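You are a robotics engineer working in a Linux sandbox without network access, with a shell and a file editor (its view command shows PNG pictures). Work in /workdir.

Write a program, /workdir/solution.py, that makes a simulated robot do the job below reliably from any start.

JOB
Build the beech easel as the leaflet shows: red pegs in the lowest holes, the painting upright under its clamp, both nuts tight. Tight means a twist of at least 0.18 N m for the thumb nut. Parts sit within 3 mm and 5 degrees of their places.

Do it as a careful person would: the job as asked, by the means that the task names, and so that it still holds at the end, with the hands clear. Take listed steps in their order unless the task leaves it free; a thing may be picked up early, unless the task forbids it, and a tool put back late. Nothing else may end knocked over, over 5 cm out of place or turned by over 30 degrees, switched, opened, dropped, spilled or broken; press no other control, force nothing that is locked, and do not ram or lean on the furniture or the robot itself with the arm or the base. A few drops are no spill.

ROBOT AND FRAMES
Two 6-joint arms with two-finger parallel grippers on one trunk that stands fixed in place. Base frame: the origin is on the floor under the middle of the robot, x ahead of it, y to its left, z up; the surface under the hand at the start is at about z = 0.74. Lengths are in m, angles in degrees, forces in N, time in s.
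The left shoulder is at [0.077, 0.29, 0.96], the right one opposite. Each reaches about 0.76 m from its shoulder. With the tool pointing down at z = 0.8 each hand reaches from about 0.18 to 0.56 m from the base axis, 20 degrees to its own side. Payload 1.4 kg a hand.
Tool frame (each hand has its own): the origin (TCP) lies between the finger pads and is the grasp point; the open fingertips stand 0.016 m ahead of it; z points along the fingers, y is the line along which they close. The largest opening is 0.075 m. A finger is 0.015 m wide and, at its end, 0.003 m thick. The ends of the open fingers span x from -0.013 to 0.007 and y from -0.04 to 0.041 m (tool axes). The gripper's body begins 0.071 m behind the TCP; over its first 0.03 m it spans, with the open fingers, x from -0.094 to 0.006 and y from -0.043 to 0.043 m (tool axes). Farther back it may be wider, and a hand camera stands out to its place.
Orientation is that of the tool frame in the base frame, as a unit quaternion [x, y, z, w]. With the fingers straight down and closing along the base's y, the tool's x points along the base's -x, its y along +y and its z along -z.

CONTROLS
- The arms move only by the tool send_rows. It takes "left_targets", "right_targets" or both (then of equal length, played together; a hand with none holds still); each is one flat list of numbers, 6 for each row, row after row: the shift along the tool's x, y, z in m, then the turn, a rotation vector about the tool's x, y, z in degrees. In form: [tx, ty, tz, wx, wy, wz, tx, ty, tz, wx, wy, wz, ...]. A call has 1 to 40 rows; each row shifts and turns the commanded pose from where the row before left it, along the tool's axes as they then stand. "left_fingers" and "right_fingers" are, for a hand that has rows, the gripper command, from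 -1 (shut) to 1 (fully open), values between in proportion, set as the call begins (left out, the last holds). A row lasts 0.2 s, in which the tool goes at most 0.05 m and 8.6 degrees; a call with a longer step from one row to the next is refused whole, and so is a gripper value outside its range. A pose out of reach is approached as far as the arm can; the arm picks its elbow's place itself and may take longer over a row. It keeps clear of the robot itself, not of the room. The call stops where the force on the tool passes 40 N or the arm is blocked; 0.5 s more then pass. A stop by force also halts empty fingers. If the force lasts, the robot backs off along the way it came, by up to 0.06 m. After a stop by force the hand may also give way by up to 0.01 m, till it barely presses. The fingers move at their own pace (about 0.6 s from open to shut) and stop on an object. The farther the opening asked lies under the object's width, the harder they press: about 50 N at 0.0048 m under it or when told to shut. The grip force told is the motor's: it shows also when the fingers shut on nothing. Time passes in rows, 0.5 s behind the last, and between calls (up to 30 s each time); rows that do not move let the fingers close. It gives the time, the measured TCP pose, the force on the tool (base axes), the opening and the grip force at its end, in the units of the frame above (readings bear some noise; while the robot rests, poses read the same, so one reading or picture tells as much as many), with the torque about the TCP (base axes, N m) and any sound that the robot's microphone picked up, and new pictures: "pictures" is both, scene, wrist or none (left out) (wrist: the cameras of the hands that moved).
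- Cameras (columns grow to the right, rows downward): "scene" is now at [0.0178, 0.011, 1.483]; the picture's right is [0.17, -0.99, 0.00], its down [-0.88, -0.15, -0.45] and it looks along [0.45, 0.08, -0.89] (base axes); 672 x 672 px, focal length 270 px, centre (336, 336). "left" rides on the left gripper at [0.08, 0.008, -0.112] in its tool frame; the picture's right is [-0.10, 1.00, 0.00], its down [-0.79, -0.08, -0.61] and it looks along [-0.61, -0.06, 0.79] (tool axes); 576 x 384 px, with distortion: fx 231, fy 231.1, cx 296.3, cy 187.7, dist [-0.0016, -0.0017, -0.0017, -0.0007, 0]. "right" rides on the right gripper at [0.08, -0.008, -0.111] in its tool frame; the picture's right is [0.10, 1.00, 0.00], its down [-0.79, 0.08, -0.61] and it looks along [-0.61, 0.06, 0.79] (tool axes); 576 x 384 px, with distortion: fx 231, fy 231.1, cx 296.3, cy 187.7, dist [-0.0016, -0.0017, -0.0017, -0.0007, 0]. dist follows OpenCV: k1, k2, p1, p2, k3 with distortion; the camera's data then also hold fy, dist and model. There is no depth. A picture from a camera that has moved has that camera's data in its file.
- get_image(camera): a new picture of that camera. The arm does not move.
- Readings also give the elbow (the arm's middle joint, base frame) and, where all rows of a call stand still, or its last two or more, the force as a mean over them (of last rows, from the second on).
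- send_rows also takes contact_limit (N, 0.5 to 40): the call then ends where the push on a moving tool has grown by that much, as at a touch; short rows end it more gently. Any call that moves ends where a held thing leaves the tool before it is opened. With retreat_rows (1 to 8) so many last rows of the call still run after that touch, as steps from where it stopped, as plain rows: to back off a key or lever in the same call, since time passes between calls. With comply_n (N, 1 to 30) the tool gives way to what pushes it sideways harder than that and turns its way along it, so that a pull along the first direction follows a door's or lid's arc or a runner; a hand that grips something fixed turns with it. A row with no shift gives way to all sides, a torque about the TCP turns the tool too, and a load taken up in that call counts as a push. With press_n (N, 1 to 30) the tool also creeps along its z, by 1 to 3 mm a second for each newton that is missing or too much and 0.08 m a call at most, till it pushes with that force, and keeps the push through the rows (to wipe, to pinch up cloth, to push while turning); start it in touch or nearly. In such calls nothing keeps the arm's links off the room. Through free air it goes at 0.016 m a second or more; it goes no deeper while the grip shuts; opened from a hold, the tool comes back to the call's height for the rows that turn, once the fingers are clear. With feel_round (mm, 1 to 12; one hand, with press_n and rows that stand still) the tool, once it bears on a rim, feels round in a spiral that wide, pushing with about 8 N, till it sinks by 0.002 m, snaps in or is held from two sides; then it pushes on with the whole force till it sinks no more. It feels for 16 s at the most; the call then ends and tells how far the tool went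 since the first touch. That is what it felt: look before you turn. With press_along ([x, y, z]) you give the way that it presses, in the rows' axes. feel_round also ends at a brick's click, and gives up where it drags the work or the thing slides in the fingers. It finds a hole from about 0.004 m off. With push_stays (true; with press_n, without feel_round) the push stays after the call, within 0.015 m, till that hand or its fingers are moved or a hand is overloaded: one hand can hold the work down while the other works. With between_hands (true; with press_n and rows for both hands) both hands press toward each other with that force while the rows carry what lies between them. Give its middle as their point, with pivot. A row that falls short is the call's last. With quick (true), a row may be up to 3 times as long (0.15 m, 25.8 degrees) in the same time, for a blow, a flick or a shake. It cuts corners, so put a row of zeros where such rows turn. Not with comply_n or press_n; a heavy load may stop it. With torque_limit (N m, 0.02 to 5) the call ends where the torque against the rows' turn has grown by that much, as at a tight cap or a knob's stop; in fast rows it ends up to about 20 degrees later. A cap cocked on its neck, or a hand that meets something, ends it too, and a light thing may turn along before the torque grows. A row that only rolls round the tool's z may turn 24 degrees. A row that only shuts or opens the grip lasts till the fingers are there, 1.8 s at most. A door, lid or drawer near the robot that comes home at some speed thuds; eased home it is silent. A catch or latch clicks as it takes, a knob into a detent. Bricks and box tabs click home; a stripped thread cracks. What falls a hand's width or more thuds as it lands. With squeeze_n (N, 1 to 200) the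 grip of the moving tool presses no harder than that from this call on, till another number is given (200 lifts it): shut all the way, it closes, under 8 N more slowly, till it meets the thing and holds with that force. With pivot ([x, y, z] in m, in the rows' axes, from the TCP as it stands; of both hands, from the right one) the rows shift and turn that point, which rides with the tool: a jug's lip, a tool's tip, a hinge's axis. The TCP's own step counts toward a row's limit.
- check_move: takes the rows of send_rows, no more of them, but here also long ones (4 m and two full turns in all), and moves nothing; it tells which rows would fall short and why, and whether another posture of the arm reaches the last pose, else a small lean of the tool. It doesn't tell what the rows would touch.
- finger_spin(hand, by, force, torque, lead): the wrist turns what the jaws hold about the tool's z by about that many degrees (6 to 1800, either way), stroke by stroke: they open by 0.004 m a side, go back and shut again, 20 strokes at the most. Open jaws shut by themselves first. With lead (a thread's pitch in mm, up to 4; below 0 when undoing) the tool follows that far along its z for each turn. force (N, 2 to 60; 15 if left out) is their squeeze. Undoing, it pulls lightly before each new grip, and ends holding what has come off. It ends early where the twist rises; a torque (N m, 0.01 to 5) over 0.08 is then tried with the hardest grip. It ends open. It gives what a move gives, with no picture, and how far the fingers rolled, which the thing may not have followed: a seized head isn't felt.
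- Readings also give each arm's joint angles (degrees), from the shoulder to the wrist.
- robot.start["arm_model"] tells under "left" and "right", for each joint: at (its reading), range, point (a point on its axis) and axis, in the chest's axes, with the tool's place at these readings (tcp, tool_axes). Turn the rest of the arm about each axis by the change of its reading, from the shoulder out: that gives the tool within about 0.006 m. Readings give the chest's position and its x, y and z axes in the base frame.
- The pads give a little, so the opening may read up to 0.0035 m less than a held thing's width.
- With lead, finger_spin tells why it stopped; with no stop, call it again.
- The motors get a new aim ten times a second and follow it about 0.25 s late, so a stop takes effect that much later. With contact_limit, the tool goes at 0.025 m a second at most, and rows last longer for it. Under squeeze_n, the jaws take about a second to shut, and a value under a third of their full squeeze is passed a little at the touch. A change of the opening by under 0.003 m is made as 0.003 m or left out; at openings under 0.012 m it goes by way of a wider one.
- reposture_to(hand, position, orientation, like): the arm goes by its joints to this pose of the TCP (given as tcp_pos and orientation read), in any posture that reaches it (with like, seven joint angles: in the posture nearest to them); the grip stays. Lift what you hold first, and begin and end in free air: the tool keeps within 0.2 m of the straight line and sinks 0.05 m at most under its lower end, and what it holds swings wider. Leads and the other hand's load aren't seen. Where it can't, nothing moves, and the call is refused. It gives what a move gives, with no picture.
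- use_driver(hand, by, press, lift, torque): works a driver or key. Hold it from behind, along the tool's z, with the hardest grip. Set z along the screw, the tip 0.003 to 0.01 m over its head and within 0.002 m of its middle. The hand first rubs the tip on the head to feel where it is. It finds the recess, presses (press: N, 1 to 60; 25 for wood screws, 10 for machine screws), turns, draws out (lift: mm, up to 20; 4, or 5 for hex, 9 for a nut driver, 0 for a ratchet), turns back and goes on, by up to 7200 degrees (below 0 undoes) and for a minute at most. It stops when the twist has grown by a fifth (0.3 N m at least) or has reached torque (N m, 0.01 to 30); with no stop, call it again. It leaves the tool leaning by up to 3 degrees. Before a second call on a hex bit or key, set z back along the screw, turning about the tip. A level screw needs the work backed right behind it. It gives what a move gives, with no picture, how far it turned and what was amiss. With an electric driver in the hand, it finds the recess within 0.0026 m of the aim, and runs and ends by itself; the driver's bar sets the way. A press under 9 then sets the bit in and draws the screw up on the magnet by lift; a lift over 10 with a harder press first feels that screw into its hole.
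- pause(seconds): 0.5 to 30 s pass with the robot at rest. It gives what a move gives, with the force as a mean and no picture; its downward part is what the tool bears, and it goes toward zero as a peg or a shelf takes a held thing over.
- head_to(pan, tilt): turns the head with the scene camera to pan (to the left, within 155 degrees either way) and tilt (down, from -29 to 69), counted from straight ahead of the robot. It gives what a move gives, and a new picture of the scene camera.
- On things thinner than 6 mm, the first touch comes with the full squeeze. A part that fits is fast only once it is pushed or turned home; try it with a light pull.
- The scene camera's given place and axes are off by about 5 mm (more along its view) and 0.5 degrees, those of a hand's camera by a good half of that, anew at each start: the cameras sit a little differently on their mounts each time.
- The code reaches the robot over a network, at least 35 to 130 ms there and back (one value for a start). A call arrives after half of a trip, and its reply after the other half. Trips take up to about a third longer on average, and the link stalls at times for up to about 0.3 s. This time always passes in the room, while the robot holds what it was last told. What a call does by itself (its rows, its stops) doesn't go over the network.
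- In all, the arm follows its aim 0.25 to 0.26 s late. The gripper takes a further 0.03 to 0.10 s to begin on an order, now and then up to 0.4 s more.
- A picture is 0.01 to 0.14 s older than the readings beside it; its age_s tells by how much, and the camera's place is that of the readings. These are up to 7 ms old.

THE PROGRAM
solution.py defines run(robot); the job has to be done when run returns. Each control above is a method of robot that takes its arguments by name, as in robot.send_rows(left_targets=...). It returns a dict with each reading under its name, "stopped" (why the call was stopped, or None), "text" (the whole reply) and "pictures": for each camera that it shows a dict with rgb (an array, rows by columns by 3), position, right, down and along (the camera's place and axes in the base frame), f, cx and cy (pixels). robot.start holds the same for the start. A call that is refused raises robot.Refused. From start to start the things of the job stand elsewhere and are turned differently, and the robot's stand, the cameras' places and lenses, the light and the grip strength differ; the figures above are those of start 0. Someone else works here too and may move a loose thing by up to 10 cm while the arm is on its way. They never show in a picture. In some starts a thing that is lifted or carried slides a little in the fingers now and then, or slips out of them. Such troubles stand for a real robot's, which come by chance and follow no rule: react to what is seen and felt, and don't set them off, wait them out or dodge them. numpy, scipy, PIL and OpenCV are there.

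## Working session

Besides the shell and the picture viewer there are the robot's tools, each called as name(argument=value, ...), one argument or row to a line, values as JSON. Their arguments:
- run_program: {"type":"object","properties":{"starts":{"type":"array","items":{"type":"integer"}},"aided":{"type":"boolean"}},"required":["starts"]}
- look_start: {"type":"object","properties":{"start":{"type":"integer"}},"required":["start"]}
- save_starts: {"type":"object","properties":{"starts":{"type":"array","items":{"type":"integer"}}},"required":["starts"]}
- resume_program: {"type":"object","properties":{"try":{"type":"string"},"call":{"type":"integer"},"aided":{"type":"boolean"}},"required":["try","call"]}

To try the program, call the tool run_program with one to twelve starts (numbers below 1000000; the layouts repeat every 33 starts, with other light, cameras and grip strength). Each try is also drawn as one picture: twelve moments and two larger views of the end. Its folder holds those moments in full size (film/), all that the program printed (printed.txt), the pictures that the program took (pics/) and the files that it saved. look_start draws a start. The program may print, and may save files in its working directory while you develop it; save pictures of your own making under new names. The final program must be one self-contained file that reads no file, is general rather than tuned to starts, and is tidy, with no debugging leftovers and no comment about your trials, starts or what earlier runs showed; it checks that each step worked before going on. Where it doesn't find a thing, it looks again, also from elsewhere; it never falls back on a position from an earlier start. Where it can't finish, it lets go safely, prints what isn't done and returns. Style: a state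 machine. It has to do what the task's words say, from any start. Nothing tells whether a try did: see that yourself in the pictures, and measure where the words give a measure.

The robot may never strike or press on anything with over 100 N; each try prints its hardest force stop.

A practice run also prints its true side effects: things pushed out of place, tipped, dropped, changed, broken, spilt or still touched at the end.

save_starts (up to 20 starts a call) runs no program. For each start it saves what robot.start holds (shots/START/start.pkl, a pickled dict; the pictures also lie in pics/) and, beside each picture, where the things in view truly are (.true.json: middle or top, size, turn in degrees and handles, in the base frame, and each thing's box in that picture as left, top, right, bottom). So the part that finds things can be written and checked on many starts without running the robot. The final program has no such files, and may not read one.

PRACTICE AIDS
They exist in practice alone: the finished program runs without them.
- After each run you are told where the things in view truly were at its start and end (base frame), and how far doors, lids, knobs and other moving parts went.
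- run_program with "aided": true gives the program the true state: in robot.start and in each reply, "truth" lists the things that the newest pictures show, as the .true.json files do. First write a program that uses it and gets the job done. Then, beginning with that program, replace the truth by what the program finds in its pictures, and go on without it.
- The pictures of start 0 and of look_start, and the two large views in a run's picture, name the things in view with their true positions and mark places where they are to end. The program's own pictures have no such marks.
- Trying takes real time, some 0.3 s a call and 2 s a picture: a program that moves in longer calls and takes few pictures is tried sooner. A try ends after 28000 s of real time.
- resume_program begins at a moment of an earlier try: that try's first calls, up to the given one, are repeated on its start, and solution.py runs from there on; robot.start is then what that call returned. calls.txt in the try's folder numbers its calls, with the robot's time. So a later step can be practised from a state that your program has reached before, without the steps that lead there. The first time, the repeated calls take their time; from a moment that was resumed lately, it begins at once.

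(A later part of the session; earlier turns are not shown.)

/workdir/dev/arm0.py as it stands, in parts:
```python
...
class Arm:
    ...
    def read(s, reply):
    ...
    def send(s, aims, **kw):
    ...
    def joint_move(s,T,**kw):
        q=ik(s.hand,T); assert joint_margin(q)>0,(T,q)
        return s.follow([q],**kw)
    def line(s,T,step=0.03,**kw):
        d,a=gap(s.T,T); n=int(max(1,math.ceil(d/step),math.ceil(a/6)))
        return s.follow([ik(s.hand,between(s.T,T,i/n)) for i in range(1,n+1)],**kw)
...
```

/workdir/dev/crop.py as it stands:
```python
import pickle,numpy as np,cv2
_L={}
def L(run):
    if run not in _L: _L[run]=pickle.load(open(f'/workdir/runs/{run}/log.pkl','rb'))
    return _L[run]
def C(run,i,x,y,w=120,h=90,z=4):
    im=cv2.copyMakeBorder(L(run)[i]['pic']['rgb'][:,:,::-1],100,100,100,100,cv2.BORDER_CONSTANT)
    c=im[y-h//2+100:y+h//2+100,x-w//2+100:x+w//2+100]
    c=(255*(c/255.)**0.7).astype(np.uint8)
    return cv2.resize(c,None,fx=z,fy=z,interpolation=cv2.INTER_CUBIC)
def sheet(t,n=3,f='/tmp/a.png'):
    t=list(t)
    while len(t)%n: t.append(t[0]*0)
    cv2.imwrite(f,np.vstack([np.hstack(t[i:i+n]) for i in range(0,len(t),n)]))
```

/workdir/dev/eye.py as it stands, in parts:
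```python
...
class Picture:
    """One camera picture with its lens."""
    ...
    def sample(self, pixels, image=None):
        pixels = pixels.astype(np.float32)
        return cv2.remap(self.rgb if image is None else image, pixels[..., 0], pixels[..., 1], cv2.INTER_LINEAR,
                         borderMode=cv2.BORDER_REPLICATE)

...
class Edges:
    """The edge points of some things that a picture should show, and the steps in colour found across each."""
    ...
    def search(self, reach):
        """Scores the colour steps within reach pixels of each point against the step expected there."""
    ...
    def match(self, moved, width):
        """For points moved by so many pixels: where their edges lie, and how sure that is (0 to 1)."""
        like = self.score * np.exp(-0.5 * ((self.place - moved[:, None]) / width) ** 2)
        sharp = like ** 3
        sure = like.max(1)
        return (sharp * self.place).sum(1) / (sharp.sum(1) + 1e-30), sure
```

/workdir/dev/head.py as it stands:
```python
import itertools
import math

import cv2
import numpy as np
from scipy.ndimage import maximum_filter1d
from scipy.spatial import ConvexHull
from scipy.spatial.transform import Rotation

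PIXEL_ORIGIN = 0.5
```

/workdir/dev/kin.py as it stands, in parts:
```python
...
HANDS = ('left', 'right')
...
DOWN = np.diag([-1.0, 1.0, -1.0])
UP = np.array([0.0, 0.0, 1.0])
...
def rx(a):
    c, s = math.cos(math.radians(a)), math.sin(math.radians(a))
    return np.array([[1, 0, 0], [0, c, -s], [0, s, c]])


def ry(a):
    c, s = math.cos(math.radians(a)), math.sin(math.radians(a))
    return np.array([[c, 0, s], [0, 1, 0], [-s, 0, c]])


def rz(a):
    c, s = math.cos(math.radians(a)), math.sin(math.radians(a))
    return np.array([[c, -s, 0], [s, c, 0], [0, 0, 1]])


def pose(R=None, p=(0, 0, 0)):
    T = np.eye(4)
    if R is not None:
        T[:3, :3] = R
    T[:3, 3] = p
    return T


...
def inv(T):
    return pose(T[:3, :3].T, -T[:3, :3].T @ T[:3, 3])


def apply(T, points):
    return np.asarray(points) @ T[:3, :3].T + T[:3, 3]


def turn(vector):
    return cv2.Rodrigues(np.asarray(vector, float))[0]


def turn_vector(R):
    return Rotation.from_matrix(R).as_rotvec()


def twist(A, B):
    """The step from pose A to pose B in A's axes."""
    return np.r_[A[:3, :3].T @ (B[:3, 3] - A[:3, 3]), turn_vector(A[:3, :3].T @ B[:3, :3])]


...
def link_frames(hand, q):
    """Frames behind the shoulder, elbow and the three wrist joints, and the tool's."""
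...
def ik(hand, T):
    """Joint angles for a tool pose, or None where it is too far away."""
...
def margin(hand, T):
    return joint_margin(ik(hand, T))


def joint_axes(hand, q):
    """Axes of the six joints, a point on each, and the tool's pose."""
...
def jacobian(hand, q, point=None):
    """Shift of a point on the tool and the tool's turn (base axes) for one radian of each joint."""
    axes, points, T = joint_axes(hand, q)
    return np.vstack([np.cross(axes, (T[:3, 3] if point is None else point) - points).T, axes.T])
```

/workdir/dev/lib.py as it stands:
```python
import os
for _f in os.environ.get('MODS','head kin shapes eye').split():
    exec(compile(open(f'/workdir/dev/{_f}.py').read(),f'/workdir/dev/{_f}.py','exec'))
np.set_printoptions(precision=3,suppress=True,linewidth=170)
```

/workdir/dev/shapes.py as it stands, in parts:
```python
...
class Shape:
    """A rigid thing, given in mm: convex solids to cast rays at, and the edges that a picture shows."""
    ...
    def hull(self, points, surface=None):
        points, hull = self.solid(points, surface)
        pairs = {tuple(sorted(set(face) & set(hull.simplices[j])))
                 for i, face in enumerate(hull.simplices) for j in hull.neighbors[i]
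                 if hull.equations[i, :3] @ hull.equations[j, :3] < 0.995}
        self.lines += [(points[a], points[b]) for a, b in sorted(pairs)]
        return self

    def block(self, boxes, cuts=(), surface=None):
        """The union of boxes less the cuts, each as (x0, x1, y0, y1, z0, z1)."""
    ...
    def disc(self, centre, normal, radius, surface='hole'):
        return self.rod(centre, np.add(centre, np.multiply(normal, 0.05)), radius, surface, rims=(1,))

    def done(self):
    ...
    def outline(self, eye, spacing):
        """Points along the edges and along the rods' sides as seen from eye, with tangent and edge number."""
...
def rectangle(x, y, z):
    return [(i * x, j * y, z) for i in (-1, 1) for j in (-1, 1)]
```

View /tmp/a.png

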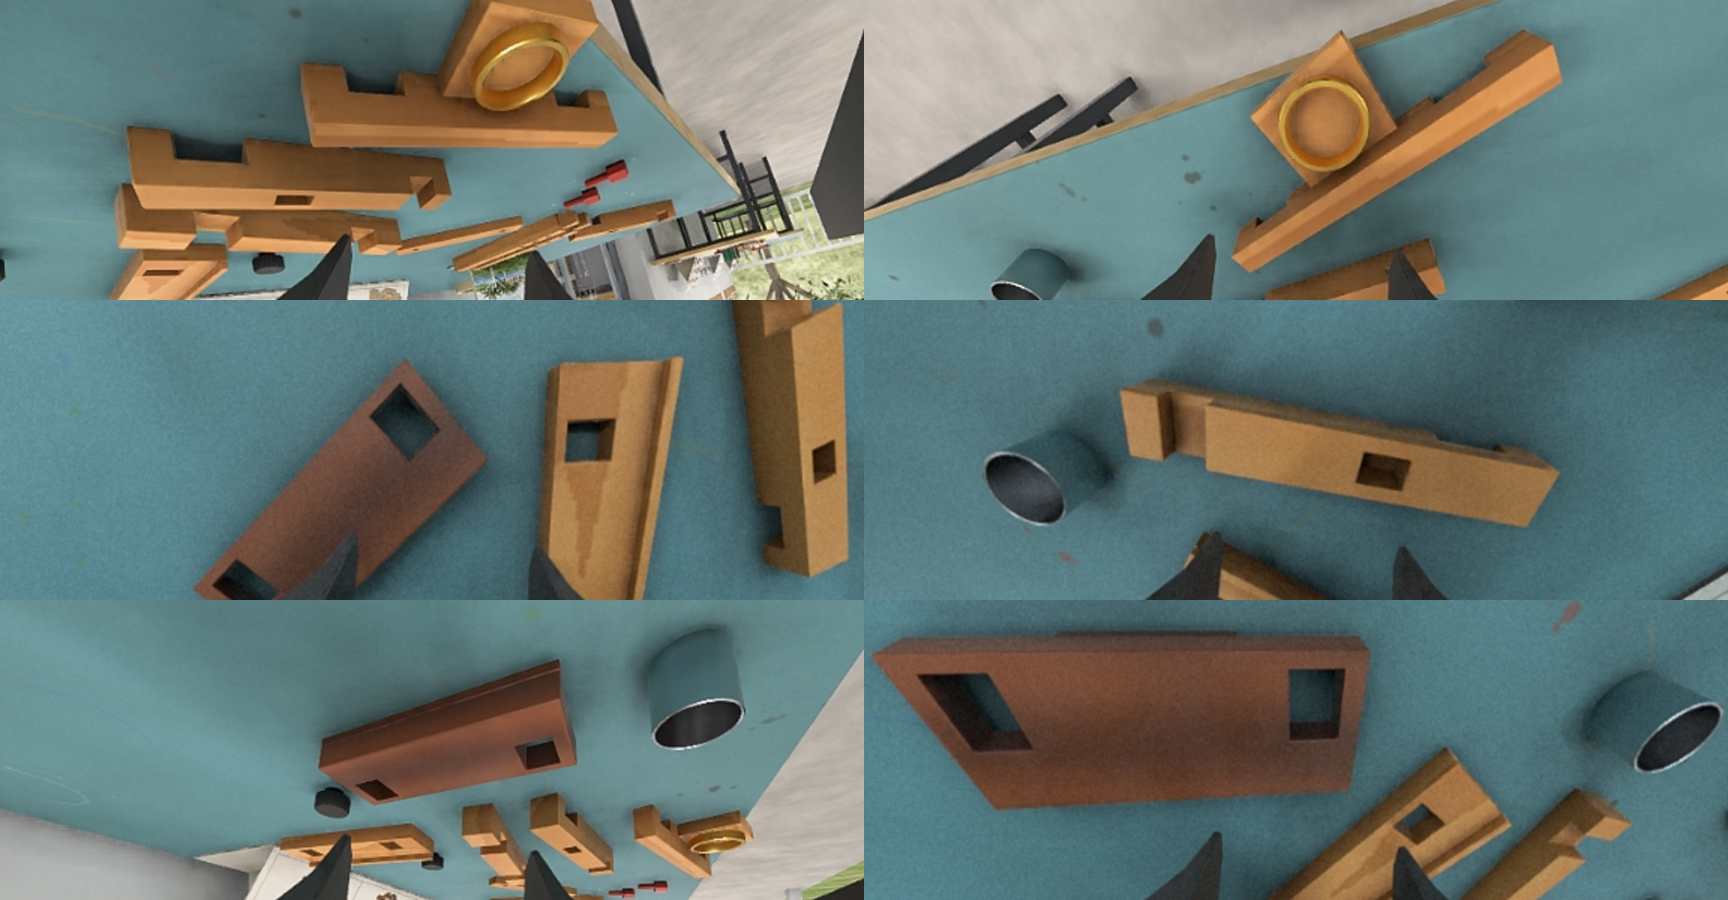

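```bash
cd /workdir/dev; python3 - <<'EOF'
import cv2,numpy as np
np.set_printoptions(precision=1,suppress=True)
def H(src,dst,pts): return cv2.perspectiveTransform(np.float32([pts]),cv2.getPerspectiveTransform(np.float32(src),np.float32(dst)))[0]
print(H([(1119,388),(1128,455),(1527,526),(1558,472)],[(-12,-83),(12,-83),(12,83),(-12,83)],[(1158,394),(1164,460),(1206,403),(1207,469),(1361,452),(1411,459),(1403,490),(1356,483)]))
print(H([(874,655),(1369,651),(1350,790),(996,809)],[(-74,28),(74,28),(74,-28),(-74,-28)],[(917,675),(989,674),(1032,749),(975,751),(1289,670),(1345,669),(1337,739),(1290,741)]))
EOF
cat > parts0.py <<'EOF'
DIM = dict(span=55., s_n=25., s_d=14., f_n0=-70., f_n1=-55., f_d=14., f_b0=41., f_b1=70., f_bd=14., m_y=21., m_w=13., m_l=18., m_d=20.,
    r_t=14., r_n=25., r_d=14., r_pw=48., r_ph=12., r_cy=-31., r_ro=20., r_ri=17., r_rh=20.,
    t_w=12., t_l=17., t_h=20., u_top=205., u_ch=5., u_cw=6., u_cl=9., u_r=2.5, h0=20., h1=40., h2=60., h_r=4.,
    p_h=16., p_r=3.5, p_R=8.,
    l_b=20., l_t=14., l_lip=5., l_w=20., l_l=26.,
    c_b=18., c_t=14., c_lip=5., c_w=20., c_l=26., c_kw=70., c_k0=0., c_k1=18.,
    k_r=3.5, n_r=14., n_h=10., n_hub=7., cup_r=16., cup_i=15., span2=55.,span3=55.,span4=55.,span5=55.)
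def build(D):
    globals().update({'_'+k:v for k,v in D.items()})
    S={}
    S['sill']=Shape('beech').block([(-100,100,-14,14,0,28)],[(x-_s_n/2,x+_s_n/2,-14,14,28-_s_d,28) for x in(-_span,_span)])
    S['foot']=Shape('beech').block([(-12,12,-83,83,0,28)],[(-12,12,_f_n0,_f_n1,28-_f_d,28),(-12,12,_f_b0,_f_b1,0,_f_bd),(-_m_w/2,_m_w/2,_m_y-_m_l/2,_m_y+_m_l/2,28-_m_d,28)])
    S['rail']=Shape('beech').block([(-85,85,-_r_t/2,_r_t/2,0,28),(-_r_pw/2,_r_pw/2,_r_t/2-62,-_r_t/2,0,_r_ph)],[(x-_r_n/2,x+_r_n/2,-_r_t/2,_r_t/2,0,_r_d) for x in(-_span2,_span2)]).rod((0,_r_cy,_r_ph),(0,_r_cy,_r_rh),_r_ro,'brass').disc((0,_r_cy,_r_rh),UP,_r_ri,'unknown')
    u=Shape('beech').block([(-_t_w/2,_t_w/2,-_t_l/2,_t_l/2,-_t_h,0)]).hull(rectangle(9,12,0)+rectangle(9,12,_u_top-_u_ch)+rectangle(_u_cw,_u_cl,_u_top)).rod((0,0,_u_top),(0,0,243-_t_h),_u_r,'steel',rims=(1,))
    for z in(_h0,_h1,_h2):
        for s in(-1,1): u.disc((0,12*s,z),(0,s,0),_h_r)
    S['upright']=u
    S['peg']=Shape('red').hull([(_p_R/math.cos(math.pi/8)*math.cos(t),y,_p_R/math.cos(math.pi/8)*math.sin(t)) for t in (np.arange(8)+0.5)*math.pi/4 for y in(-_p_h,0)]).rod((0,0,0),(0,38-_p_h,0),_p_r,rims=(1,))
    S['ledge']=Shape('beech').block([(-90,90,_l_b-56,_l_b,0,_l_t),(-90,90,_l_b-56,_l_b-56+_l_lip,_l_t,23)],[(x-_l_w/2,x+_l_w/2,-_l_l/2,_l_l/2,0,_l_t) for x in(-_span3,_span3)])
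    S['clamp']=Shape('walnut').block([(-74,74,_c_b-56,_c_b,22-_c_t,22),(-74,74,_c_b-56,_c_b-56+_c_lip,0,22-_c_t),(-_c_kw/2,_c_kw/2,_c_k0,_c_k1-0.01,0,22-_c_t)],[(x-_c_w/2,x+_c_w/2,-_c_l/2,_c_l/2,22-_c_t,22) for x in(-_span4,_span4)])
    S['head']=Shape('beech').block([(-80,80,-12,12,0,12)])
    for x in(-_span5,_span5): S['head'].disc((x,0,12),UP,_k_r).disc((x,0,0),-UP,_k_r)
    S['nut']=Shape('black').rod((0,0,19-_n_h),(0,0,19),_n_r).rod((0,0,0),(0,0,19-_n_h),_n_hub,rims=(0,))
    S['cup']=Shape('unknown').rod((0,0,0),(0,0,34),_cup_r)
    S['painting']=Shape('canvas').block([(-70,70,-8,8,0,100)])
    return {k:v.done() for k,v in S.items()}
NAME={'easel sill':'sill','easel foot':'foot','dipper rail':'rail','dipper cup':'cup','easel upright':'upright','ledge peg':'peg','easel ledge':'ledge','small canvas painting':'painting','canvas clamp':'clamp','head rail':'head','thumb nut':'nut'}
def true_pose(t,S):
    k=NAME[t['name']]; R=rz(t['yaw'])
    if k=='upright': R=R@rx(-90)
    return k,pose(R,np.array(t['centre'])-R@S[k].middle)
EOF
cat > fit0.py <<'EOF'
import os; os.environ['MODS']='head kin shapes eye parts0'
from lib import *
import pickle,sys,time
from crop import L,sheet
def draw(pic,E,z=2,moved=None,rows=384):
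    im=cv2.resize(pic.rgb[:rows,:,::-1].astype(np.uint8),None,fx=z,fy=z,interpolation=cv2.INTER_CUBIC)
    t,s=E.match(np.zeros(len(E.pixel)),1.0)
    for p,w in zip(E.pixel,s):
        cv2.circle(im,tuple((((p+0.5)*z-0.5)*16).astype(int)),14,(0,255,0) if w>0.3 else (0,0,255),-1,cv2.LINE_AA,4)
    return im
def wstep(T,d,c): 
    R=turn(d[3:]); return pose(R@T[:3,:3],c+R@(T[:3,3]-c)+d[:3])
def fit_cam(pic,cam,things,wanted,sig=(0.006,0.05)):
    rng=np.random.default_rng(0); S=np.array([sig[0]]*3+[sig[1]]*3)
    for it,(reach,width) in enumerate(((36,5),(20,3),(8,1.5),(4,1.0))):
        E=Edges(pic,cam,things,wanted,spacing=7 if it<2 else 4).search(reach)
        if len(E.pixel)<20: return cam,E,0
        c=cam[:3,3]; J=-np.c_[E.gain,np.cross(E.point-c,E.gain)]
        d=np.zeros(6)
        if it<2:
            grid=np.arange(-reach,reach+1); like=(E.score[:,:,None]*np.exp(-0.5*((E.place[:,:,None]-grid)/width)**2)).max(1)
            mean=np.zeros(6);cov=np.diag(S**2)*(1 if it==0 else 0.1)
            for k in range(4):
                D=rng.multivariate_normal(mean,cov,600)
                idx=np.clip(np.rint(D@J.T).astype(int)+reach,0,2*reach)
                sc=like[np.arange(len(J)),idx].mean(1)-0.003*((D/S)**2).sum(1)
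                top=D[np.argsort(-sc)[:25]];mean=top.mean(0);cov=np.cov(top.T)*1.5
            d=mean
        for k in range(5):
            m=J@d; t,s=E.match(m,width)
            d=np.linalg.solve((J.T*s)@J/width**2+np.diag(1/S**2)*3,(J.T*s)@t/width**2)
        cam=wstep(cam,d,c)
    E=Edges(pic,cam,things,wanted).search(4)
    return cam,E,E.match(np.zeros(len(E.pixel)),1.0)[1].mean()
if __name__=='__main__':
    S=build(DIM); ims=[]
    for run,i in (('009_start0',21),('007_start0',7),('009_start1',31),('007_start0',28),('009_start0',44),('007_start0',31)):
        tr=L('009_start'+run[-1])[0]['truth']
        things=[(S[k],T) for k,T in (true_pose(t,S) for t in tr if t['name'] in NAME)]
        pic=Picture(L(run)[i]['pic']); t=time.time()
        cam,E,q=fit_cam(pic,pic.read_pose,things,range(len(things)))
        d=twist(pic.read_pose,cam)
        print(run,i,q,len(E.pixel),time.time()-t,d[:3]*1000,np.degrees(d[3:]))
        ims.append(draw(pic,E,1.5,rows=230))
    sheet(ims,2)
EOF
python3 fit0.py
```

```text
[[-12.5 -69.4]
 [ 11.4 -69.1]
 [-12.6 -52.5]
 [ 12.  -52.3]
 [ -5.6   6.2]
 [ -6.5  25.7]
 [  6.1  26.5]
 [  6.7   7.1]]
[[-66.7  22.5]
 [-46.7  22.5]
 [-47.3  -2.6]
 [-66.2  -2.6]
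 [ 46.8  22.5]
 [ 66.3  22.5]
 [ 65.7  -3.1]
 [ 46.8  -3.2]]
009_start0 21 0.4049334366495008 1663 0.2831747531890869 [-4.254 -3.488  3.38 ] [ 1.212  1.483 -0.945]
007_start0 7 0.3966400153684672 1362 0.2337491512298584 [-1.689  1.437  4.966] [ 1.603  0.066 -1.985]
009_start1 31 0.35225302995830854 797 0.16348552703857422 [-0.161  5.709 -2.298] [ 1.679 -1.258  1.808]
007_start0 28 0.44687896708241787 1078 0.19834280014038086 [-6.362  7.654 -2.226] [1.473 2.188 2.851]
009_start0 44 0.43492976104275743 1380 0.23131346702575684 [-2.011 -4.441  4.857] [-0.858  1.028  0.009]
007_start0 31 0.41154700413775325 1353 0.23860430717468262 [-8.228  1.768 -0.807] [-1.021  2.677  2.809]
```

View /tmp/a.png

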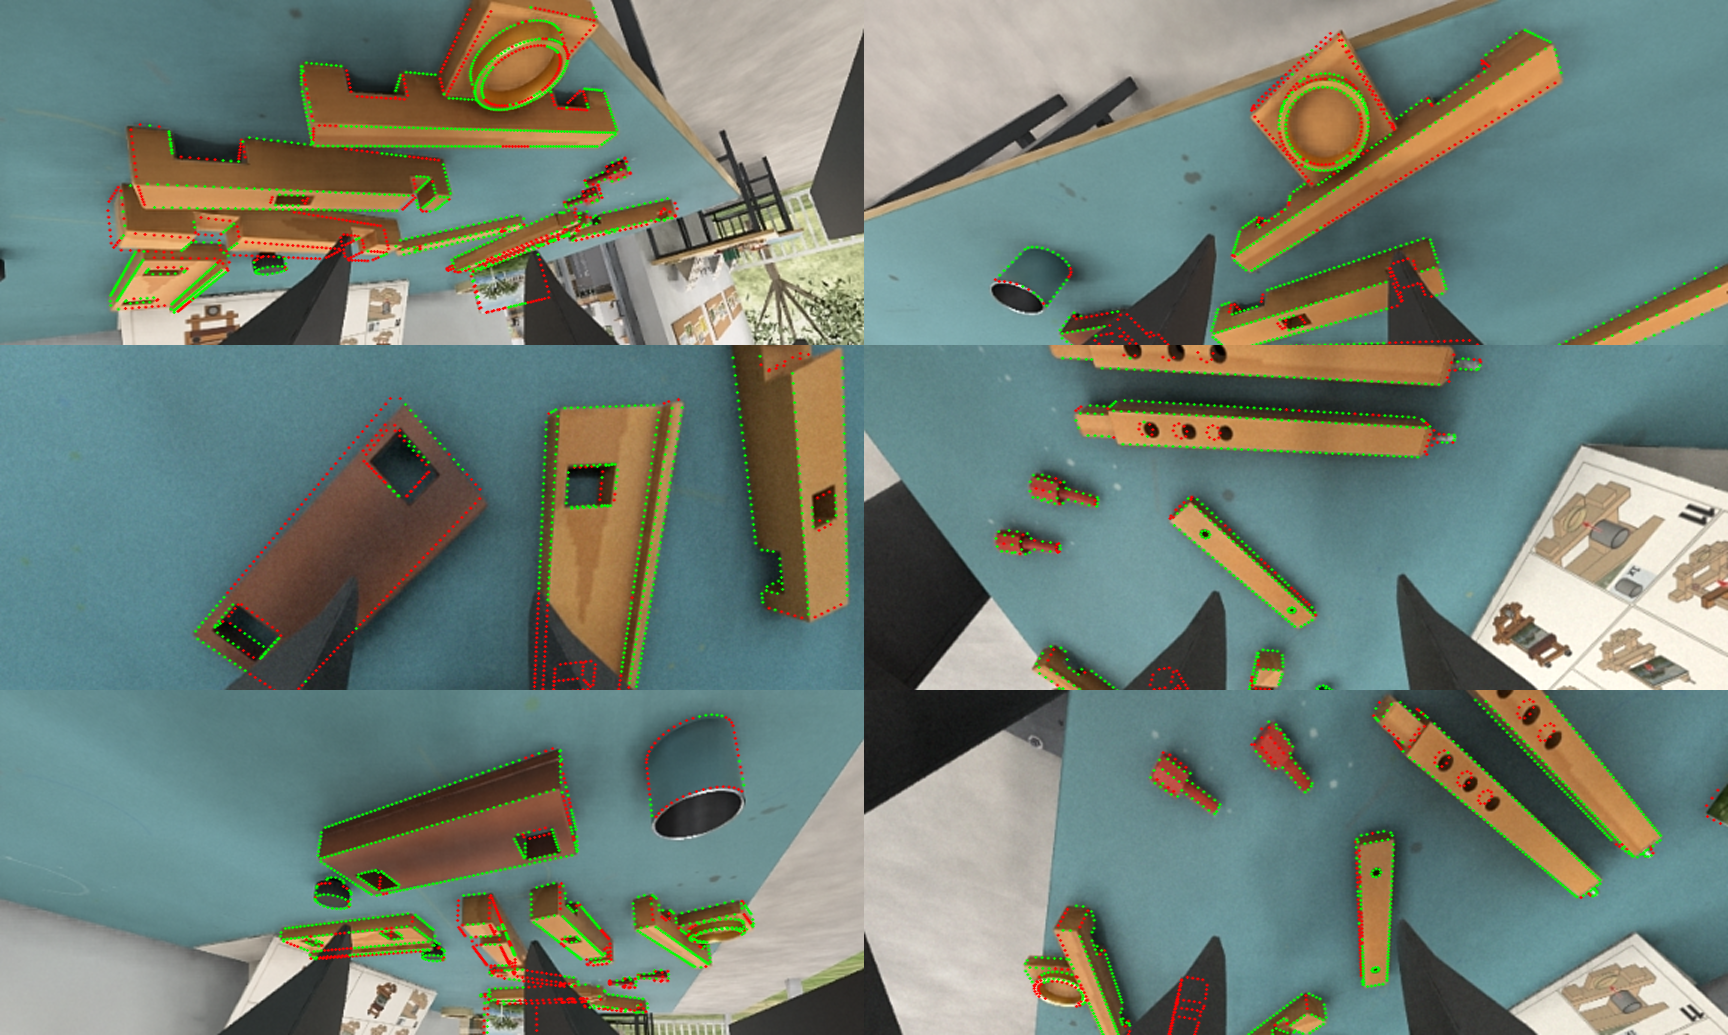

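```bash
cd /workdir/dev; cat > fit1.py <<'EOF'
from fit0 import *
from scipy.spatial import cKDTree
import json,lib
D=dict(DIM); D.update(span=56,span2=56,span3=56,span4=56,span5=56,f_n0=-69.,f_n1=-52.5,m_y=16.,m_l=19.,m_w=13.,h0=23.,h1=45.,h2=67.,r_t=16.,r_pw=46.,r_cy=-31.,c_w=19.5,c_l=25.5,l_w=19.5,l_l=25.5,l_b=18.,u_top=205.)
if os.path.exists('dims.json'): D.update(json.load(open('dims.json')))
keys=list(D)
def owner(k):
    return {'span':'sill','span2':'rail','span3':'ledge','span4':'clamp','span5':'head'}.get(k) or {'s':'sill','f':'foot','m':'foot','r':'rail','t':'upright','u':'upright','h':'upright','p':'peg','l':'ledge','k':'head','n':'nut','c':'cup' if k.startswith('cup') else 'clamp'}[k[0]]
def joint(pic,cam,things,kinds,T0,reach,width,dS=None):
    E=Edges(pic,cam,things,[i for i,k in enumerate(kinds) if k not in('painting','cup') and np.linalg.norm(things[i][1][:3,3]-cam[:3,3])<0.4],spacing=3).search(reach)
    n=len(things); N=len(E.pixel)
    if N<30: return None
    J=np.zeros((N,6+3*n)); c=cam[:3,3]
    J[:,:6]=-np.c_[E.gain,np.cross(E.point-c,E.gain)]
    prior=np.zeros(6+3*n); e0=np.zeros(6+3*n); prior[:6]=1/np.array([0.02]*3+[0.1]*3)**2
    for i,(s,T) in enumerate(things):
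        m=E.thing==i
        J[m,6+3*i:9+3*i]=np.c_[E.gain[m,:2],np.cross(E.point[m]-T[:3,3],E.gain[m])[:,2]]
        prior[6+3*i:9+3*i]=1/np.array([0.001,0.001,0.01])**2
        e0[6+3*i:9+3*i]=np.r_[(T-T0[i])[:2,3],turn_vector(T[:3,:3]@T0[i][:3,:3].T)[2]]
    d=np.zeros(6+3*n)
    cnt=np.bincount(E.edge)[E.edge]
    for k in range(6):
        t,s=E.match(J@d,width); w=s/(0.1+0.02*cnt)
        H=(J.T*w)@J+np.diag(prior); g=(J.T*w)@t-prior*e0
        d=np.linalg.solve(H,g)
    out=dict(E=E,q=s.mean(),rms=np.sqrt((s*(t-J@d)**2).sum()/s.sum()),cov=np.linalg.inv(H)[:6,:6])
    if dS:
        K=np.zeros((N,len(keys)))
        for i,(sh,T) in enumerate(things):
            m=np.nonzero(E.thing==i)[0]
            if not len(m): continue
            le=apply(inv(T),c); away=max(np.linalg.norm(le-np.clip(le,sh.lo,sh.hi)),0.06); sp=3*away/pic.f[0]
            p0=sh.outline(le,sp)[0]; idx=cKDTree(p0).query(E.local[m])[1]
            for j,k in enumerate(keys):
                if owner(k)!=kinds[i]: continue
                p1=dS[k].outline(le,sp)[0]
                if len(p1)!=len(p0) or abs(p1-p0).max()>1e-5: continue
                K[m,j]=(((p1-p0)[idx]@T[:3,:3].T)*E.gain[m]).sum(1)/1e-3
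        B=(J.T*w)@K; r=t-J@d
        out['H']=(K.T*w)@K-B.T@np.linalg.solve(H,B); out['g']=(K.T*w)@r
    out['cam']=wstep(cam,d[:6],c)
    out['T']=[wstep(T,np.r_[d[6+3*i:8+3*i],0,0,0,d[8+3*i]],T[:3,3]) for i,(s_,T) in enumerate(things)]
    return out
if __name__=='__main__':
    S=build(D)
    if os.path.exists('/tmp/views.pkl'): views=pickle.load(open('/tmp/views.pkl','rb'))
    else:
        views=[]
        for run in ('007_start0','009_start0','009_start1'):
            for i in range(len(L(run))):
                tr=L('009_start'+run[-1])[0]['truth']
                kt=[true_pose(t,S) for t in tr if t['name'] in NAME]
                pic=Picture(L(run)[i]['pic'])
                cam,E,q=fit_cam(pic,pic.read_pose,[(S[k],T) for k,T in kt],range(len(kt)))
                if q>0.3 and len(E.pixel)>250: views.append(dict(run=run,i=i,cam=cam,kinds=[k for k,T in kt],T=[T for k,T in kt],T0=[T for k,T in kt]))
        print(len(views))
    for it,(reach,width) in enumerate(eval(sys.argv[1])):
        S=build(D); dS={k:build({**D,k:D[k]+1e-3})[owner(k)] for k in keys}
        H=np.eye(len(keys))*0.5; g=np.zeros(len(keys)); Q=[]
        for v in views:
            pic=Picture(L(v['run'])[v['i']]['pic'])
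            o=joint(pic,v['cam'],[(S[k],T) for k,T in zip(v['kinds'],v['T'])],v['kinds'],v['T0'],reach,width,dS)
            if o is None: continue
            v['cam'],v['T'],v['q'],v['cov']=o['cam'],o['T'],o['q'],o['cov']; Q.append((o['q'],o['rms']))
            if o['q']>0.4: H+=o['H']; g+=o['g']
        d=np.linalg.solve(H,g); sd=np.sqrt(np.diag(np.linalg.inv(H)))
        for k,x in zip(keys,d): D[k]+=float(x)
        print(it,np.median(Q,0))
    print('  '.join(f'{k}={D[k]:.2f}({s:.2f})' for k,s in zip(keys,sd)))
    json.dump(D,open('dims.json','w')); pickle.dump(views,open('/tmp/views.pkl','wb'))
EOF
rm -f dims.json /tmp/views.pkl; time python3 fit1.py "[(10,3),(8,2),(6,2),(5,1.2),(4,1),(4,0.8)]"
```

```text
Traceback (most recent call last):
  File "/workdir/dev/fit1.py", line 55, in <module>
    cam,E,q=fit_cam(pic,pic.read_pose,[(S[k],T) for k,T in kt],range(len(kt)))
            ~~~~~~~^^^^^^^^^^^^^^^^^^^^^^^^^^^^^^^^^^^^^^^^^^^^^^^^^^^^^^^^^^^
  File "/workdir/dev/fit0.py", line 16, in fit_cam
    E=Edges(pic,cam,things,wanted,spacing=7 if it<2 else 4).search(reach)
  File "/workdir/dev/eye.py", line 109, in search
    rgb = sum(self.picture.sample(line + s * along) for s in (-1.2, 0.0, 1.2)) / 3
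          ~~~^^^^^^^^^^^^^^^^^^^^^^^^^^^^^^^^^^^^^^^^^^^^^^^^^^^^^^^^^^^^^^^^^
  File "/workdir/dev/eye.py", line 109, in <genexpr>
    rgb = sum(self.picture.sample(line + s * along) for s in (-1.2, 0.0, 1.2)) / 3
              ~~~~~~~~~~~~~~~~~~~^^^^^^^^^^^^^^^^^^
  File "/workdir/dev/eye.py", line 32, in sample
    return cv2.remap(self.rgb if image is None else image, pixels[..., 0], pixels[..., 1], cv2.INTER_LINEAR,
           ~~~~~~~~~^^^^^^^^^^^^^^^^^^^^^^^^^^^^^^^^^^^^^^^^^^^^^^^^^^^^^^^^^^^^^^^^^^^^^^^^^^^^^^^^^^^^^^^^
cv2.error: OpenCV(4.12.0) /io/opencv/modules/imgproc/src/imgwarp.cpp:1703: error: (-215:Assertion failed) !_map1.empty() in function 'remap'


real	0m17.272s
user	0m28.761s
sys	0m0.467s
```

```bash
cd /workdir/dev; python3 - <<'EOF'
s=open('eye.py').read()
s=s.replace("""        pixels = pixels.astype(np.float32)
""","""        if not pixels.size:
            return np.zeros(pixels.shape[:-1] + (3,), np.float32)
        pixels = pixels.astype(np.float32)
""")
open('eye.py','w').write(s)
s=open('lib.py').read()
open('lib.py','w').write("import os\nos.environ['OPENBLAS_NUM_THREADS']='1'\n"+s)
EOF
time python3 fit1.py "[(10,3),(8,2),(6,2),(5,1.2),(4,1),(4,0.8)]"
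```

```text
131
0 [0.605 0.77 ]
1 [0.617 0.475]
2 [0.625 0.451]
3 [0.598 0.347]
4 [0.583 0.318]
5 [0.568 0.29 ]
span=56.17(0.02)  s_n=25.14(0.02)  s_d=14.19(0.02)  f_n0=-69.82(0.02)  f_n1=-52.72(0.02)  f_d=12.27(0.02)  f_b0=38.66(0.03)  f_b1=67.93(0.03)  f_bd=14.46(0.03)  m_y=17.07(0.02)  m_w=12.55(0.03)  m_l=18.95(0.03)  m_d=23.52(0.15)  r_t=15.69(0.02)  r_n=25.30(0.04)  r_d=12.47(0.04)  r_pw=51.80(0.04)  r_ph=11.53(0.03)  r_cy=-31.06(0.02)  r_ro=20.14(0.01)  r_ri=17.69(0.02)  r_rh=20.01(0.03)  t_w=12.13(0.04)  t_l=17.97(0.06)  t_h=20.97(0.04)  u_top=200.74(0.25)  u_ch=4.37(0.25)  u_cw=4.90(0.34)  u_cl=7.43(0.37)  u_r=0.70(0.16)  h0=22.00(0.04)  h1=44.04(0.04)  h2=66.07(0.05)  h_r=4.08(0.01)  p_h=15.93(0.03)  p_r=3.72(0.02)  p_R=7.96(0.02)  l_b=18.07(0.02)  l_t=15.91(0.02)  l_lip=5.68(0.03)  l_w=19.67(0.03)  l_l=25.25(0.03)  c_b=18.03(0.02)  c_t=15.53(0.04)  c_lip=5.38(0.10)  c_w=19.69(0.03)  c_l=25.25(0.03)  c_kw=60.05(0.12)  c_k0=-0.00(1.41)  c_k1=17.65(0.04)  k_r=3.55(0.03)  n_r=13.64(0.01)  n_h=12.65(0.04)  n_hub=7.13(0.04)  cup_r=16.00(1.41)  cup_i=15.00(1.41)  span2=56.18(0.02)  span3=56.13(0.02)  span4=56.12(0.02)  span5=56.19(0.04)
real	1m44.717s
user	1m41.847s
sys	0m0.915s
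```

```bash
cd /workdir/dev; cat > armfit.py <<'EOF'
from fit0 import *
views=pickle.load(open('/tmp/views.pkl','rb'))
MOUNT={'left':np.array([[-0.09701, -0.78653, -0.6099, 0.08015], [0.99528, -0.07731, -0.05861, 0.00755], [-0.00105, -0.6127, 0.79031, -0.11054],[0,0,0,1]]),
'right':np.array([[0.09832, -0.78642, -0.60985, 0.0803], [0.99517, 0.07791, 0.05996, -0.00799], [0.00037, -0.61277, 0.79026, -0.11279],[0,0,0,1]])}
for h in MOUNT: MOUNT[h][:3,:3]=Rotation.from_matrix(MOUNT[h][:3,:3]).as_matrix()
def gravity(h,q):
    axes,points,T=joint_axes(h,q); F=link_frames(h,q)
    ms=[(1.5,(F[0][:3,3]+F[1][:3,3])/2,1),(1.0,(F[1][:3,3]+F[2][:3,3])/2,2),(0.45,F[3][:3,3],3),(0.4,F[3][:3,3],4),(0.7,apply(T,[-0.035,0,-0.09]),5)]
    return np.array([sum(axes[j]@np.cross(p-points[j],[0,0,-9.8*m]) for m,p,k in ms if k>=j) for j in range(6)])
for run,h in (('009_start0','right'),('009_start1','right'),('007_start0','right'),('007_start0','left')):
    rows=[]
    for v in views:
        l=L(v['run'])[v['i']]
        if v['run']!=run or l['hand']!=h or v.get('q',0)<0.45: continue
        if np.sqrt(np.diag(v['cov'])[3:]).max()>0.004: continue
        pic=Picture(l['pic']); q=ik(h,l['T']); cam=v['cam']; C=pic.read_pose
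        e=np.r_[(cam-C)[:3,3],turn_vector(cam[:3,:3]@C[:3,:3].T)]
        J=jacobian(h,q,C[:3,3]); M=np.zeros((6,6)); M[:3,:3]=M[3:,3:]=C[:3,:3]
        rows.append((q,e,J,M,v['cov']+np.diag([0.0002]*3+[0.0005]*3)**2,gravity(h,q),v['i']))
    print(run,h,len(rows))
    for name,f in (('mount',lambda r:r[3]),('+offs',lambda r:np.c_[r[3],r[2]]),('+flex',lambda r:np.c_[r[3],r[2],(r[2]*r[5])[:,1:]]),('+sign',lambda r:np.c_[r[3],r[2],(r[2]*r[5])[:,1:],(r[2]*np.tanh(r[5]/0.03))[:,3:]])):
        A=[f(r) for r in rows]; n=A[0].shape[1]
        pr=np.array([0.003]*3+[0.006]*3+[0.04]*20)[:n]
        W=[np.linalg.inv(r[4]+r[2]@r[2].T*np.radians(0.2)**2) for r in rows]
        x=np.linalg.solve(sum(a.T@w@a for a,w in zip(A,W))+np.diag(1/pr**2),sum(a.T@w@r[1] for a,w,r in zip(A,W,rows)))
        res=np.array([r[1]-a@x for a,r in zip(A,rows)])
        print(name,'res',res.std(0)[:3]*1000,np.degrees(res.std(0)[3:]),'mount',x[:3]*1000,np.degrees(x[3:6]),'q',np.degrees(x[6:12]),np.degrees(x[12:]))
    if run=='009_start1':
        for r,e in zip(rows,res): 
            W=np.linalg.inv(r[4]); dq=np.linalg.solve(r[2].T@W@r[2]+np.eye(6)/0.02**2,r[2].T@W@e)
            print(r[6],r[0].round(0),np.degrees(dq).round(1),r[5].round(2))
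EOF
python3 armfit.py
```

```text
009_start0 right 28
mount res [2.381 2.878 1.408] [0.737 0.484 0.622] mount [-1.888 -1.7    4.   ] [ 0.43   1.024 -1.175] q [] []
+offs res [1.617 1.777 1.153] [0.295 0.266 0.578] mount [ 1.374 -4.887  3.903] [ 0.001 -0.122 -0.138] q [-0.552  0.762 -1.35   1.757 -0.831 -1.841] []
+flex res [1.805 1.56  0.884] [0.292 0.406 0.578] mount [ 1.467 -3.453  3.102] [-0.009 -0.076 -0.115] q [-0.536  1.514 -0.075  1.655 -0.803 -1.797] [-0.06  -0.255 -0.591  0.485  1.41 ]
+sign res [1.877 1.586 0.825] [0.305 0.348 0.573] mount [ 1.432 -3.311  2.811] [ 0.099 -0.11  -0.141] q [-0.542  1.552  0.101  1.446 -0.812 -1.748] [-0.064 -0.289 -1.131  0.335 -0.153  0.467 -0.064  0.306]
009_start1 right 25
mount res [3.032 3.524 1.986] [0.686 0.932 0.306] mount [-4.06   2.272 -2.339] [ 2.154 -0.299  0.703] q [] []
+offs res [1.599 2.561 1.487] [0.346 0.336 0.393] mount [-1.785  2.358 -0.775] [0.55  0.431 0.447] q [-0.849  1.776 -1.269  2.26   1.24   0.339] []
+flex res [1.468 2.505 1.56 ] [0.369 0.331 0.389] mount [-1.712  2.07  -0.983] [0.601 0.452 0.455] q [-0.845  1.599 -0.339  2.213  1.262  0.353] [ 0.018 -0.202  0.183 -0.566  0.227]
+sign res [1.483 2.451 1.607] [0.366 0.294 0.381] mount [-1.719  1.936 -0.891] [0.602 0.448 0.454] q [-0.845  1.577 -0.356  2.104  1.241  0.372] [ 0.019 -0.201  0.014 -1.679  0.011  0.238  0.238  0.424]
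0 [42. 74. 30. 57. 90.  0.] [ 0.4  0.4 -0.4  0.9  0.3  0. ] [ 0.   13.73  5.54  0.48  0.   -0.  ]
2 [ 46.  61.  51.  51. 121.  59.] [ 0.   0.6 -1.5  0.6 -0.1 -0.2] [ 0.   12.94  5.45  0.43 -0.22  0.  ]
3 [ 38.  62.  50.  52.  59. -60.] [ 0.3  0.7 -2.1  1.2 -0.1  0.3] [ 0.   12.97  5.44  0.43  0.22 -0.  ]
4 [55. 59. 61. 21. 90. -0.] [ 0.3  0.2 -0.5  0.4 -0.3 -0.6] [ 0.   13.18  5.88  1.   -0.    0.  ]
6 [ 30.  37.  99.  34. 100.  42.] [ 0.3 -0.  -0.4  0.2  0.2  0.6] [ 0.    9.64  4.56  0.24 -0.05  0.  ]
7 [32. 65. 50. 76. 90. -0.] [ 0.   0.  -1.4  0.6  0.3  0.7] [ 0.   12.35  4.62 -0.36  0.   -0.  ]
8 [ 32.  33. 106.  22.  90.   0.] [ 0.2 -0.2  0.2 -0.5 -0.1  0.1] [ 0.    9.25  4.62  0.48 -0.    0.  ]
9 [ 32.  18. 131.  -9.  91.   0.] [-0.  -0.   0.3 -0.7 -0.6 -0.2] [ 0.    7.19  4.53  0.99 -0.    0.  ]
10 [ 35.  36.  99.  34.  80. -42.] [-0.2 -0.2 -0.3 -0.1 -0.3  0.3] [ 0.    9.65  4.57  0.25  0.05 -0.  ]
12 [ 39.  28. 111.  26. 122.  62.] [ 0.4  0.  -0.3 -0.1 -0.   0.1] [ 0.    8.51  4.53  0.38 -0.22  0.  ]
13 [ 26.  28. 111.  26.  58. -62.] [ 0.4 -0.3 -0.1 -0.4 -0.2  0.6] [ 0.    8.51  4.53  0.38  0.22 -0.  ]
14 [ 65.  29. 100.  41.  77. -45.] [-0.1 -0.3  1.  -0.6  0.  -0.4] [ 0.    9.    4.87  0.27  0.08 -0.  ]
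15 [ 69.  29.  97.  51.  83. -73.] [-0.4 -0.2  0.7 -0.5  0.3  0.1] [0.   8.86 4.72 0.04 0.01 0.  ]
16 [ 51.  17. 115.  28.  53. -54.] [-0.2  0.1  0.7  0.  -0.2 -0.7] [ 0.    7.45  4.97  0.51  0.26 -0.  ]
22 [51. 56. 54. 30. 91. 13.] [ 0.3  0.7 -1.4  1.   0.1 -0. ] [ 0.   13.16  6.05  1.01  0.   -0.01]
24 [50. 49. 67. 44. 84.  6.] [ 0.   0.2 -0.4  0.5  0.2  0.1] [ 0.   11.88  5.44  0.49  0.06 -0.01]
25 [ 52.  54.  55.  58.  73. -37.] [-0.1 -0.1  0.  -0.1  0.1  0.1] [ 0.   12.26  5.34  0.3   0.11 -0.01]
26 [ 59.  56.  51.  72.  83. -77.] [-0.5  0.6 -1.4  0.8 -0.3 -0.2] [ 0.   12.17  5.07  0.01  0.01 -0.  ]
27 [ 45.  41.  79.  40.  53. -53.] [-0.1  0.4 -0.5  0.7  0.1 -0.2] [ 0.   10.98  5.34  0.48  0.26 -0.  ]
28 [ 56.  55.  50.  53.  53. -53.] [-0.1  0.7 -1.5  1.5  0.  -0.1] [ 0.   12.64  5.6   0.54  0.26 -0.  ]
53 [58. 45. 84. 30. 89.  0.] [-0.3  0.   0.4 -0.   0.2 -0.4] [ 0.   11.15  5.08  0.52  0.01 -0.  ]
54 [ 58.  29. 114.  -4.  90.   1.] [-0.2 -0.   0.7 -0.5 -0.6 -0.7] [ 0.    9.09  4.91  1.03  0.   -0.  ]
55 [ 60.  49.  75.  44.  79. -42.] [-0.5 -0.1  0.4 -0.3 -0.1 -0.3] [ 0.   11.53  5.06  0.31  0.06 -0.  ]
56 [ 66.  51.  73.  54.  87. -75.] [-0.6  0.1 -0.  -0.1  0.  -0.3] [ 0.   11.41  4.81  0.05 -0.03  0.  ]
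57 [ 52.  39.  97.  24.  57. -53.] [-0.2  0.2 -0.1  0.6 -0.3 -0.7] [ 0.   10.18  4.81  0.51  0.23 -0.  ]
007_start0 right 14
mount res [1.301 2.282 1.345] [0.633 0.347 0.437] mount [-3.237 -0.163  2.026] [ 0.852  1.119 -1.214] q [] []
+offs res [1.006 1.381 1.388] [0.42  0.329 0.432] mount [ 0.979 -1.7    0.748] [ 0.264 -0.12  -0.18 ] q [-0.414  1.145 -0.91   1.108 -0.618 -1.873] []
+flex res [0.962 1.218 1.279] [0.338 0.251 0.436] mount [ 0.899 -1.334  0.531] [ 0.165 -0.157 -0.207] q [-0.407  1.85  -1.351  0.909 -0.658 -1.871] [-0.068  0.098  0.658  2.374  0.265]
+sign res [0.979 1.15  1.162] [0.314 0.239 0.331] mount [ 0.954 -1.549  0.471] [ 0.184 -0.143 -0.197] q [-0.41   1.83  -1.246  0.669 -0.636 -1.931] [-0.065  0.065  0.285  0.108  0.132  0.461  0.205  4.393]
007_start0 left 12
mount res [2.339 4.225 3.521] [1.049 1.025 0.411] mount [ 1.162 -6.014 -3.288] [-0.965  0.695  1.007] q [] []
+offs res [1.35  2.254 2.584] [0.244 0.413 0.358] mount [-0.543  3.651 -4.918] [0.065 0.181 0.162] q [ 0.759 -1.935  3.148 -3.802  1.696 -0.057] []
+flex res [1.38  2.598 1.15 ] [0.245 0.276 0.36 ] mount [-0.856 -1.694 -0.609] [-0.043  0.175  0.157] q [ 0.777 -4.256  4.294 -2.727  1.708 -0.016] [ 0.241 -0.44   2.761 -0.047  0.295]
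+sign res [1.216 2.426 1.142] [0.245 0.278 0.251] mount [-0.82  -2.069 -0.52 ] [-0.026  0.204  0.176] q [ 0.783 -4.309  4.386 -2.658  1.703  0.005] [ 0.248 -0.478  2.713  0.247  0.159  0.057 -0.074  5.3  ]
```

```bash
cd /workdir; cat dev/head.py dev/kin.py dev/arm0.py > solution.py; cat >> solution.py <<'EOF'
import pickle
def run(robot):
    arms={h:Arm(robot,h) for h in HANDS}; log=[]
    l,r=arms['left'],arms['right']
    def shot(tag,scene=False):
        p=robot.get_image(camera='right'); p2=robot.get_image(camera='left')
        l.read(l.reply); 
        d=dict(tag=tag,pic=p['pictures']['right'],own=p2['pictures']['left'],Tl=l.T,Tr=r.T,ql=l.q,qr=r.q,opening=l.reply['left_opening'])
        if scene: d['scene']=robot.get_image(camera='scene')['pictures']['scene']
        log.append(d); pickle.dump(log,open('log.pkl','wb'))
        if len(log)==1: print(p.keys(),p['text'])
    r.joint_move(pose(rz(70)@ry(-55)@DOWN,[0.36,-0.05,0.90]),hold=2)
    for yaw,tilt,z in ((0,0,0.84),(45,0,0.84),(90,0,0.84),(-45,0,0.84),(-90,0,0.84),(-90,70,0.93),(-90,35,0.88)):
        T=pose(rz(yaw)@ry(-tilt)@DOWN,[0.40,0.13,z])
        if margin('left',T)<2: print('skip',yaw,tilt); continue
        l.joint_move(T,hold=2); shot((yaw,tilt),scene=yaw==0)
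    l.joint_move(pose(rz(80)@DOWN,[0.40,0.13,0.85]),hold=2)
    for f in (0.3,-0.3,-0.6,-1,1):
        l.send([l.aim]*4,left_fingers=f); shot(('f',f)); print(f,l.reply['left_opening'],l.reply['left_grasp_force'])
    l.joint_move(pose(rz(30)@DOWN,[0.25,0.5,1.0]))
    T=pose(DOWN,[0.35,-0.2,0.9])
    r.joint_move(T,hold=3); print('before',r.q-r.aim)
    t=time.time() if 0 else 0
    x=robot.reposture_to(hand='right',position=[0.35,-0.25,0.92],orientation=[0,1,0,0]); r.read(x); r.aim=ik('right',pose(DOWN,[0.35,-0.25,0.92])); print(x['text'][:900]); print('reposture',r.q-r.aim)
    def probe():
        q0=r.aim.copy(); r.send([q0+4]*4); a=r.q-r.aim; r.send([q0-4]*4); b=r.q-r.aim; r.send([q0]); print('centre',(a+b)/2,'band',(b-a)/2)
    probe()
    x=robot.check_move(right_targets=[0.2,0,0.05,0,0,0]); print(x.keys(),x['text'])
    x=robot.check_move(right_targets=[0.02,0,0.05,0,0,0]); print(x['text'])
    # a touch on the bare table
    r.joint_move(pose(DOWN,[0.4,-0.42,0.78]),right_fingers=-1,hold=3)
    before=r.aim.copy()
    x=robot.send_rows(right_targets=[0,0,0.005,0,0,0]*12,contact_limit=4); r.read(x); print(x['stopped'],x['text'][:700])
    r.aim=r.q.copy()
    r.line(pose(DOWN,[0.4,-0.42,0.82])); probe()
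    head=robot.head_to(pan=0,tilt=62); log.append(dict(tag='head',scene=head['pictures']['scene'])); pickle.dump(log,open('log.pkl','wb'))
EOF
```

```text
(no output)
```

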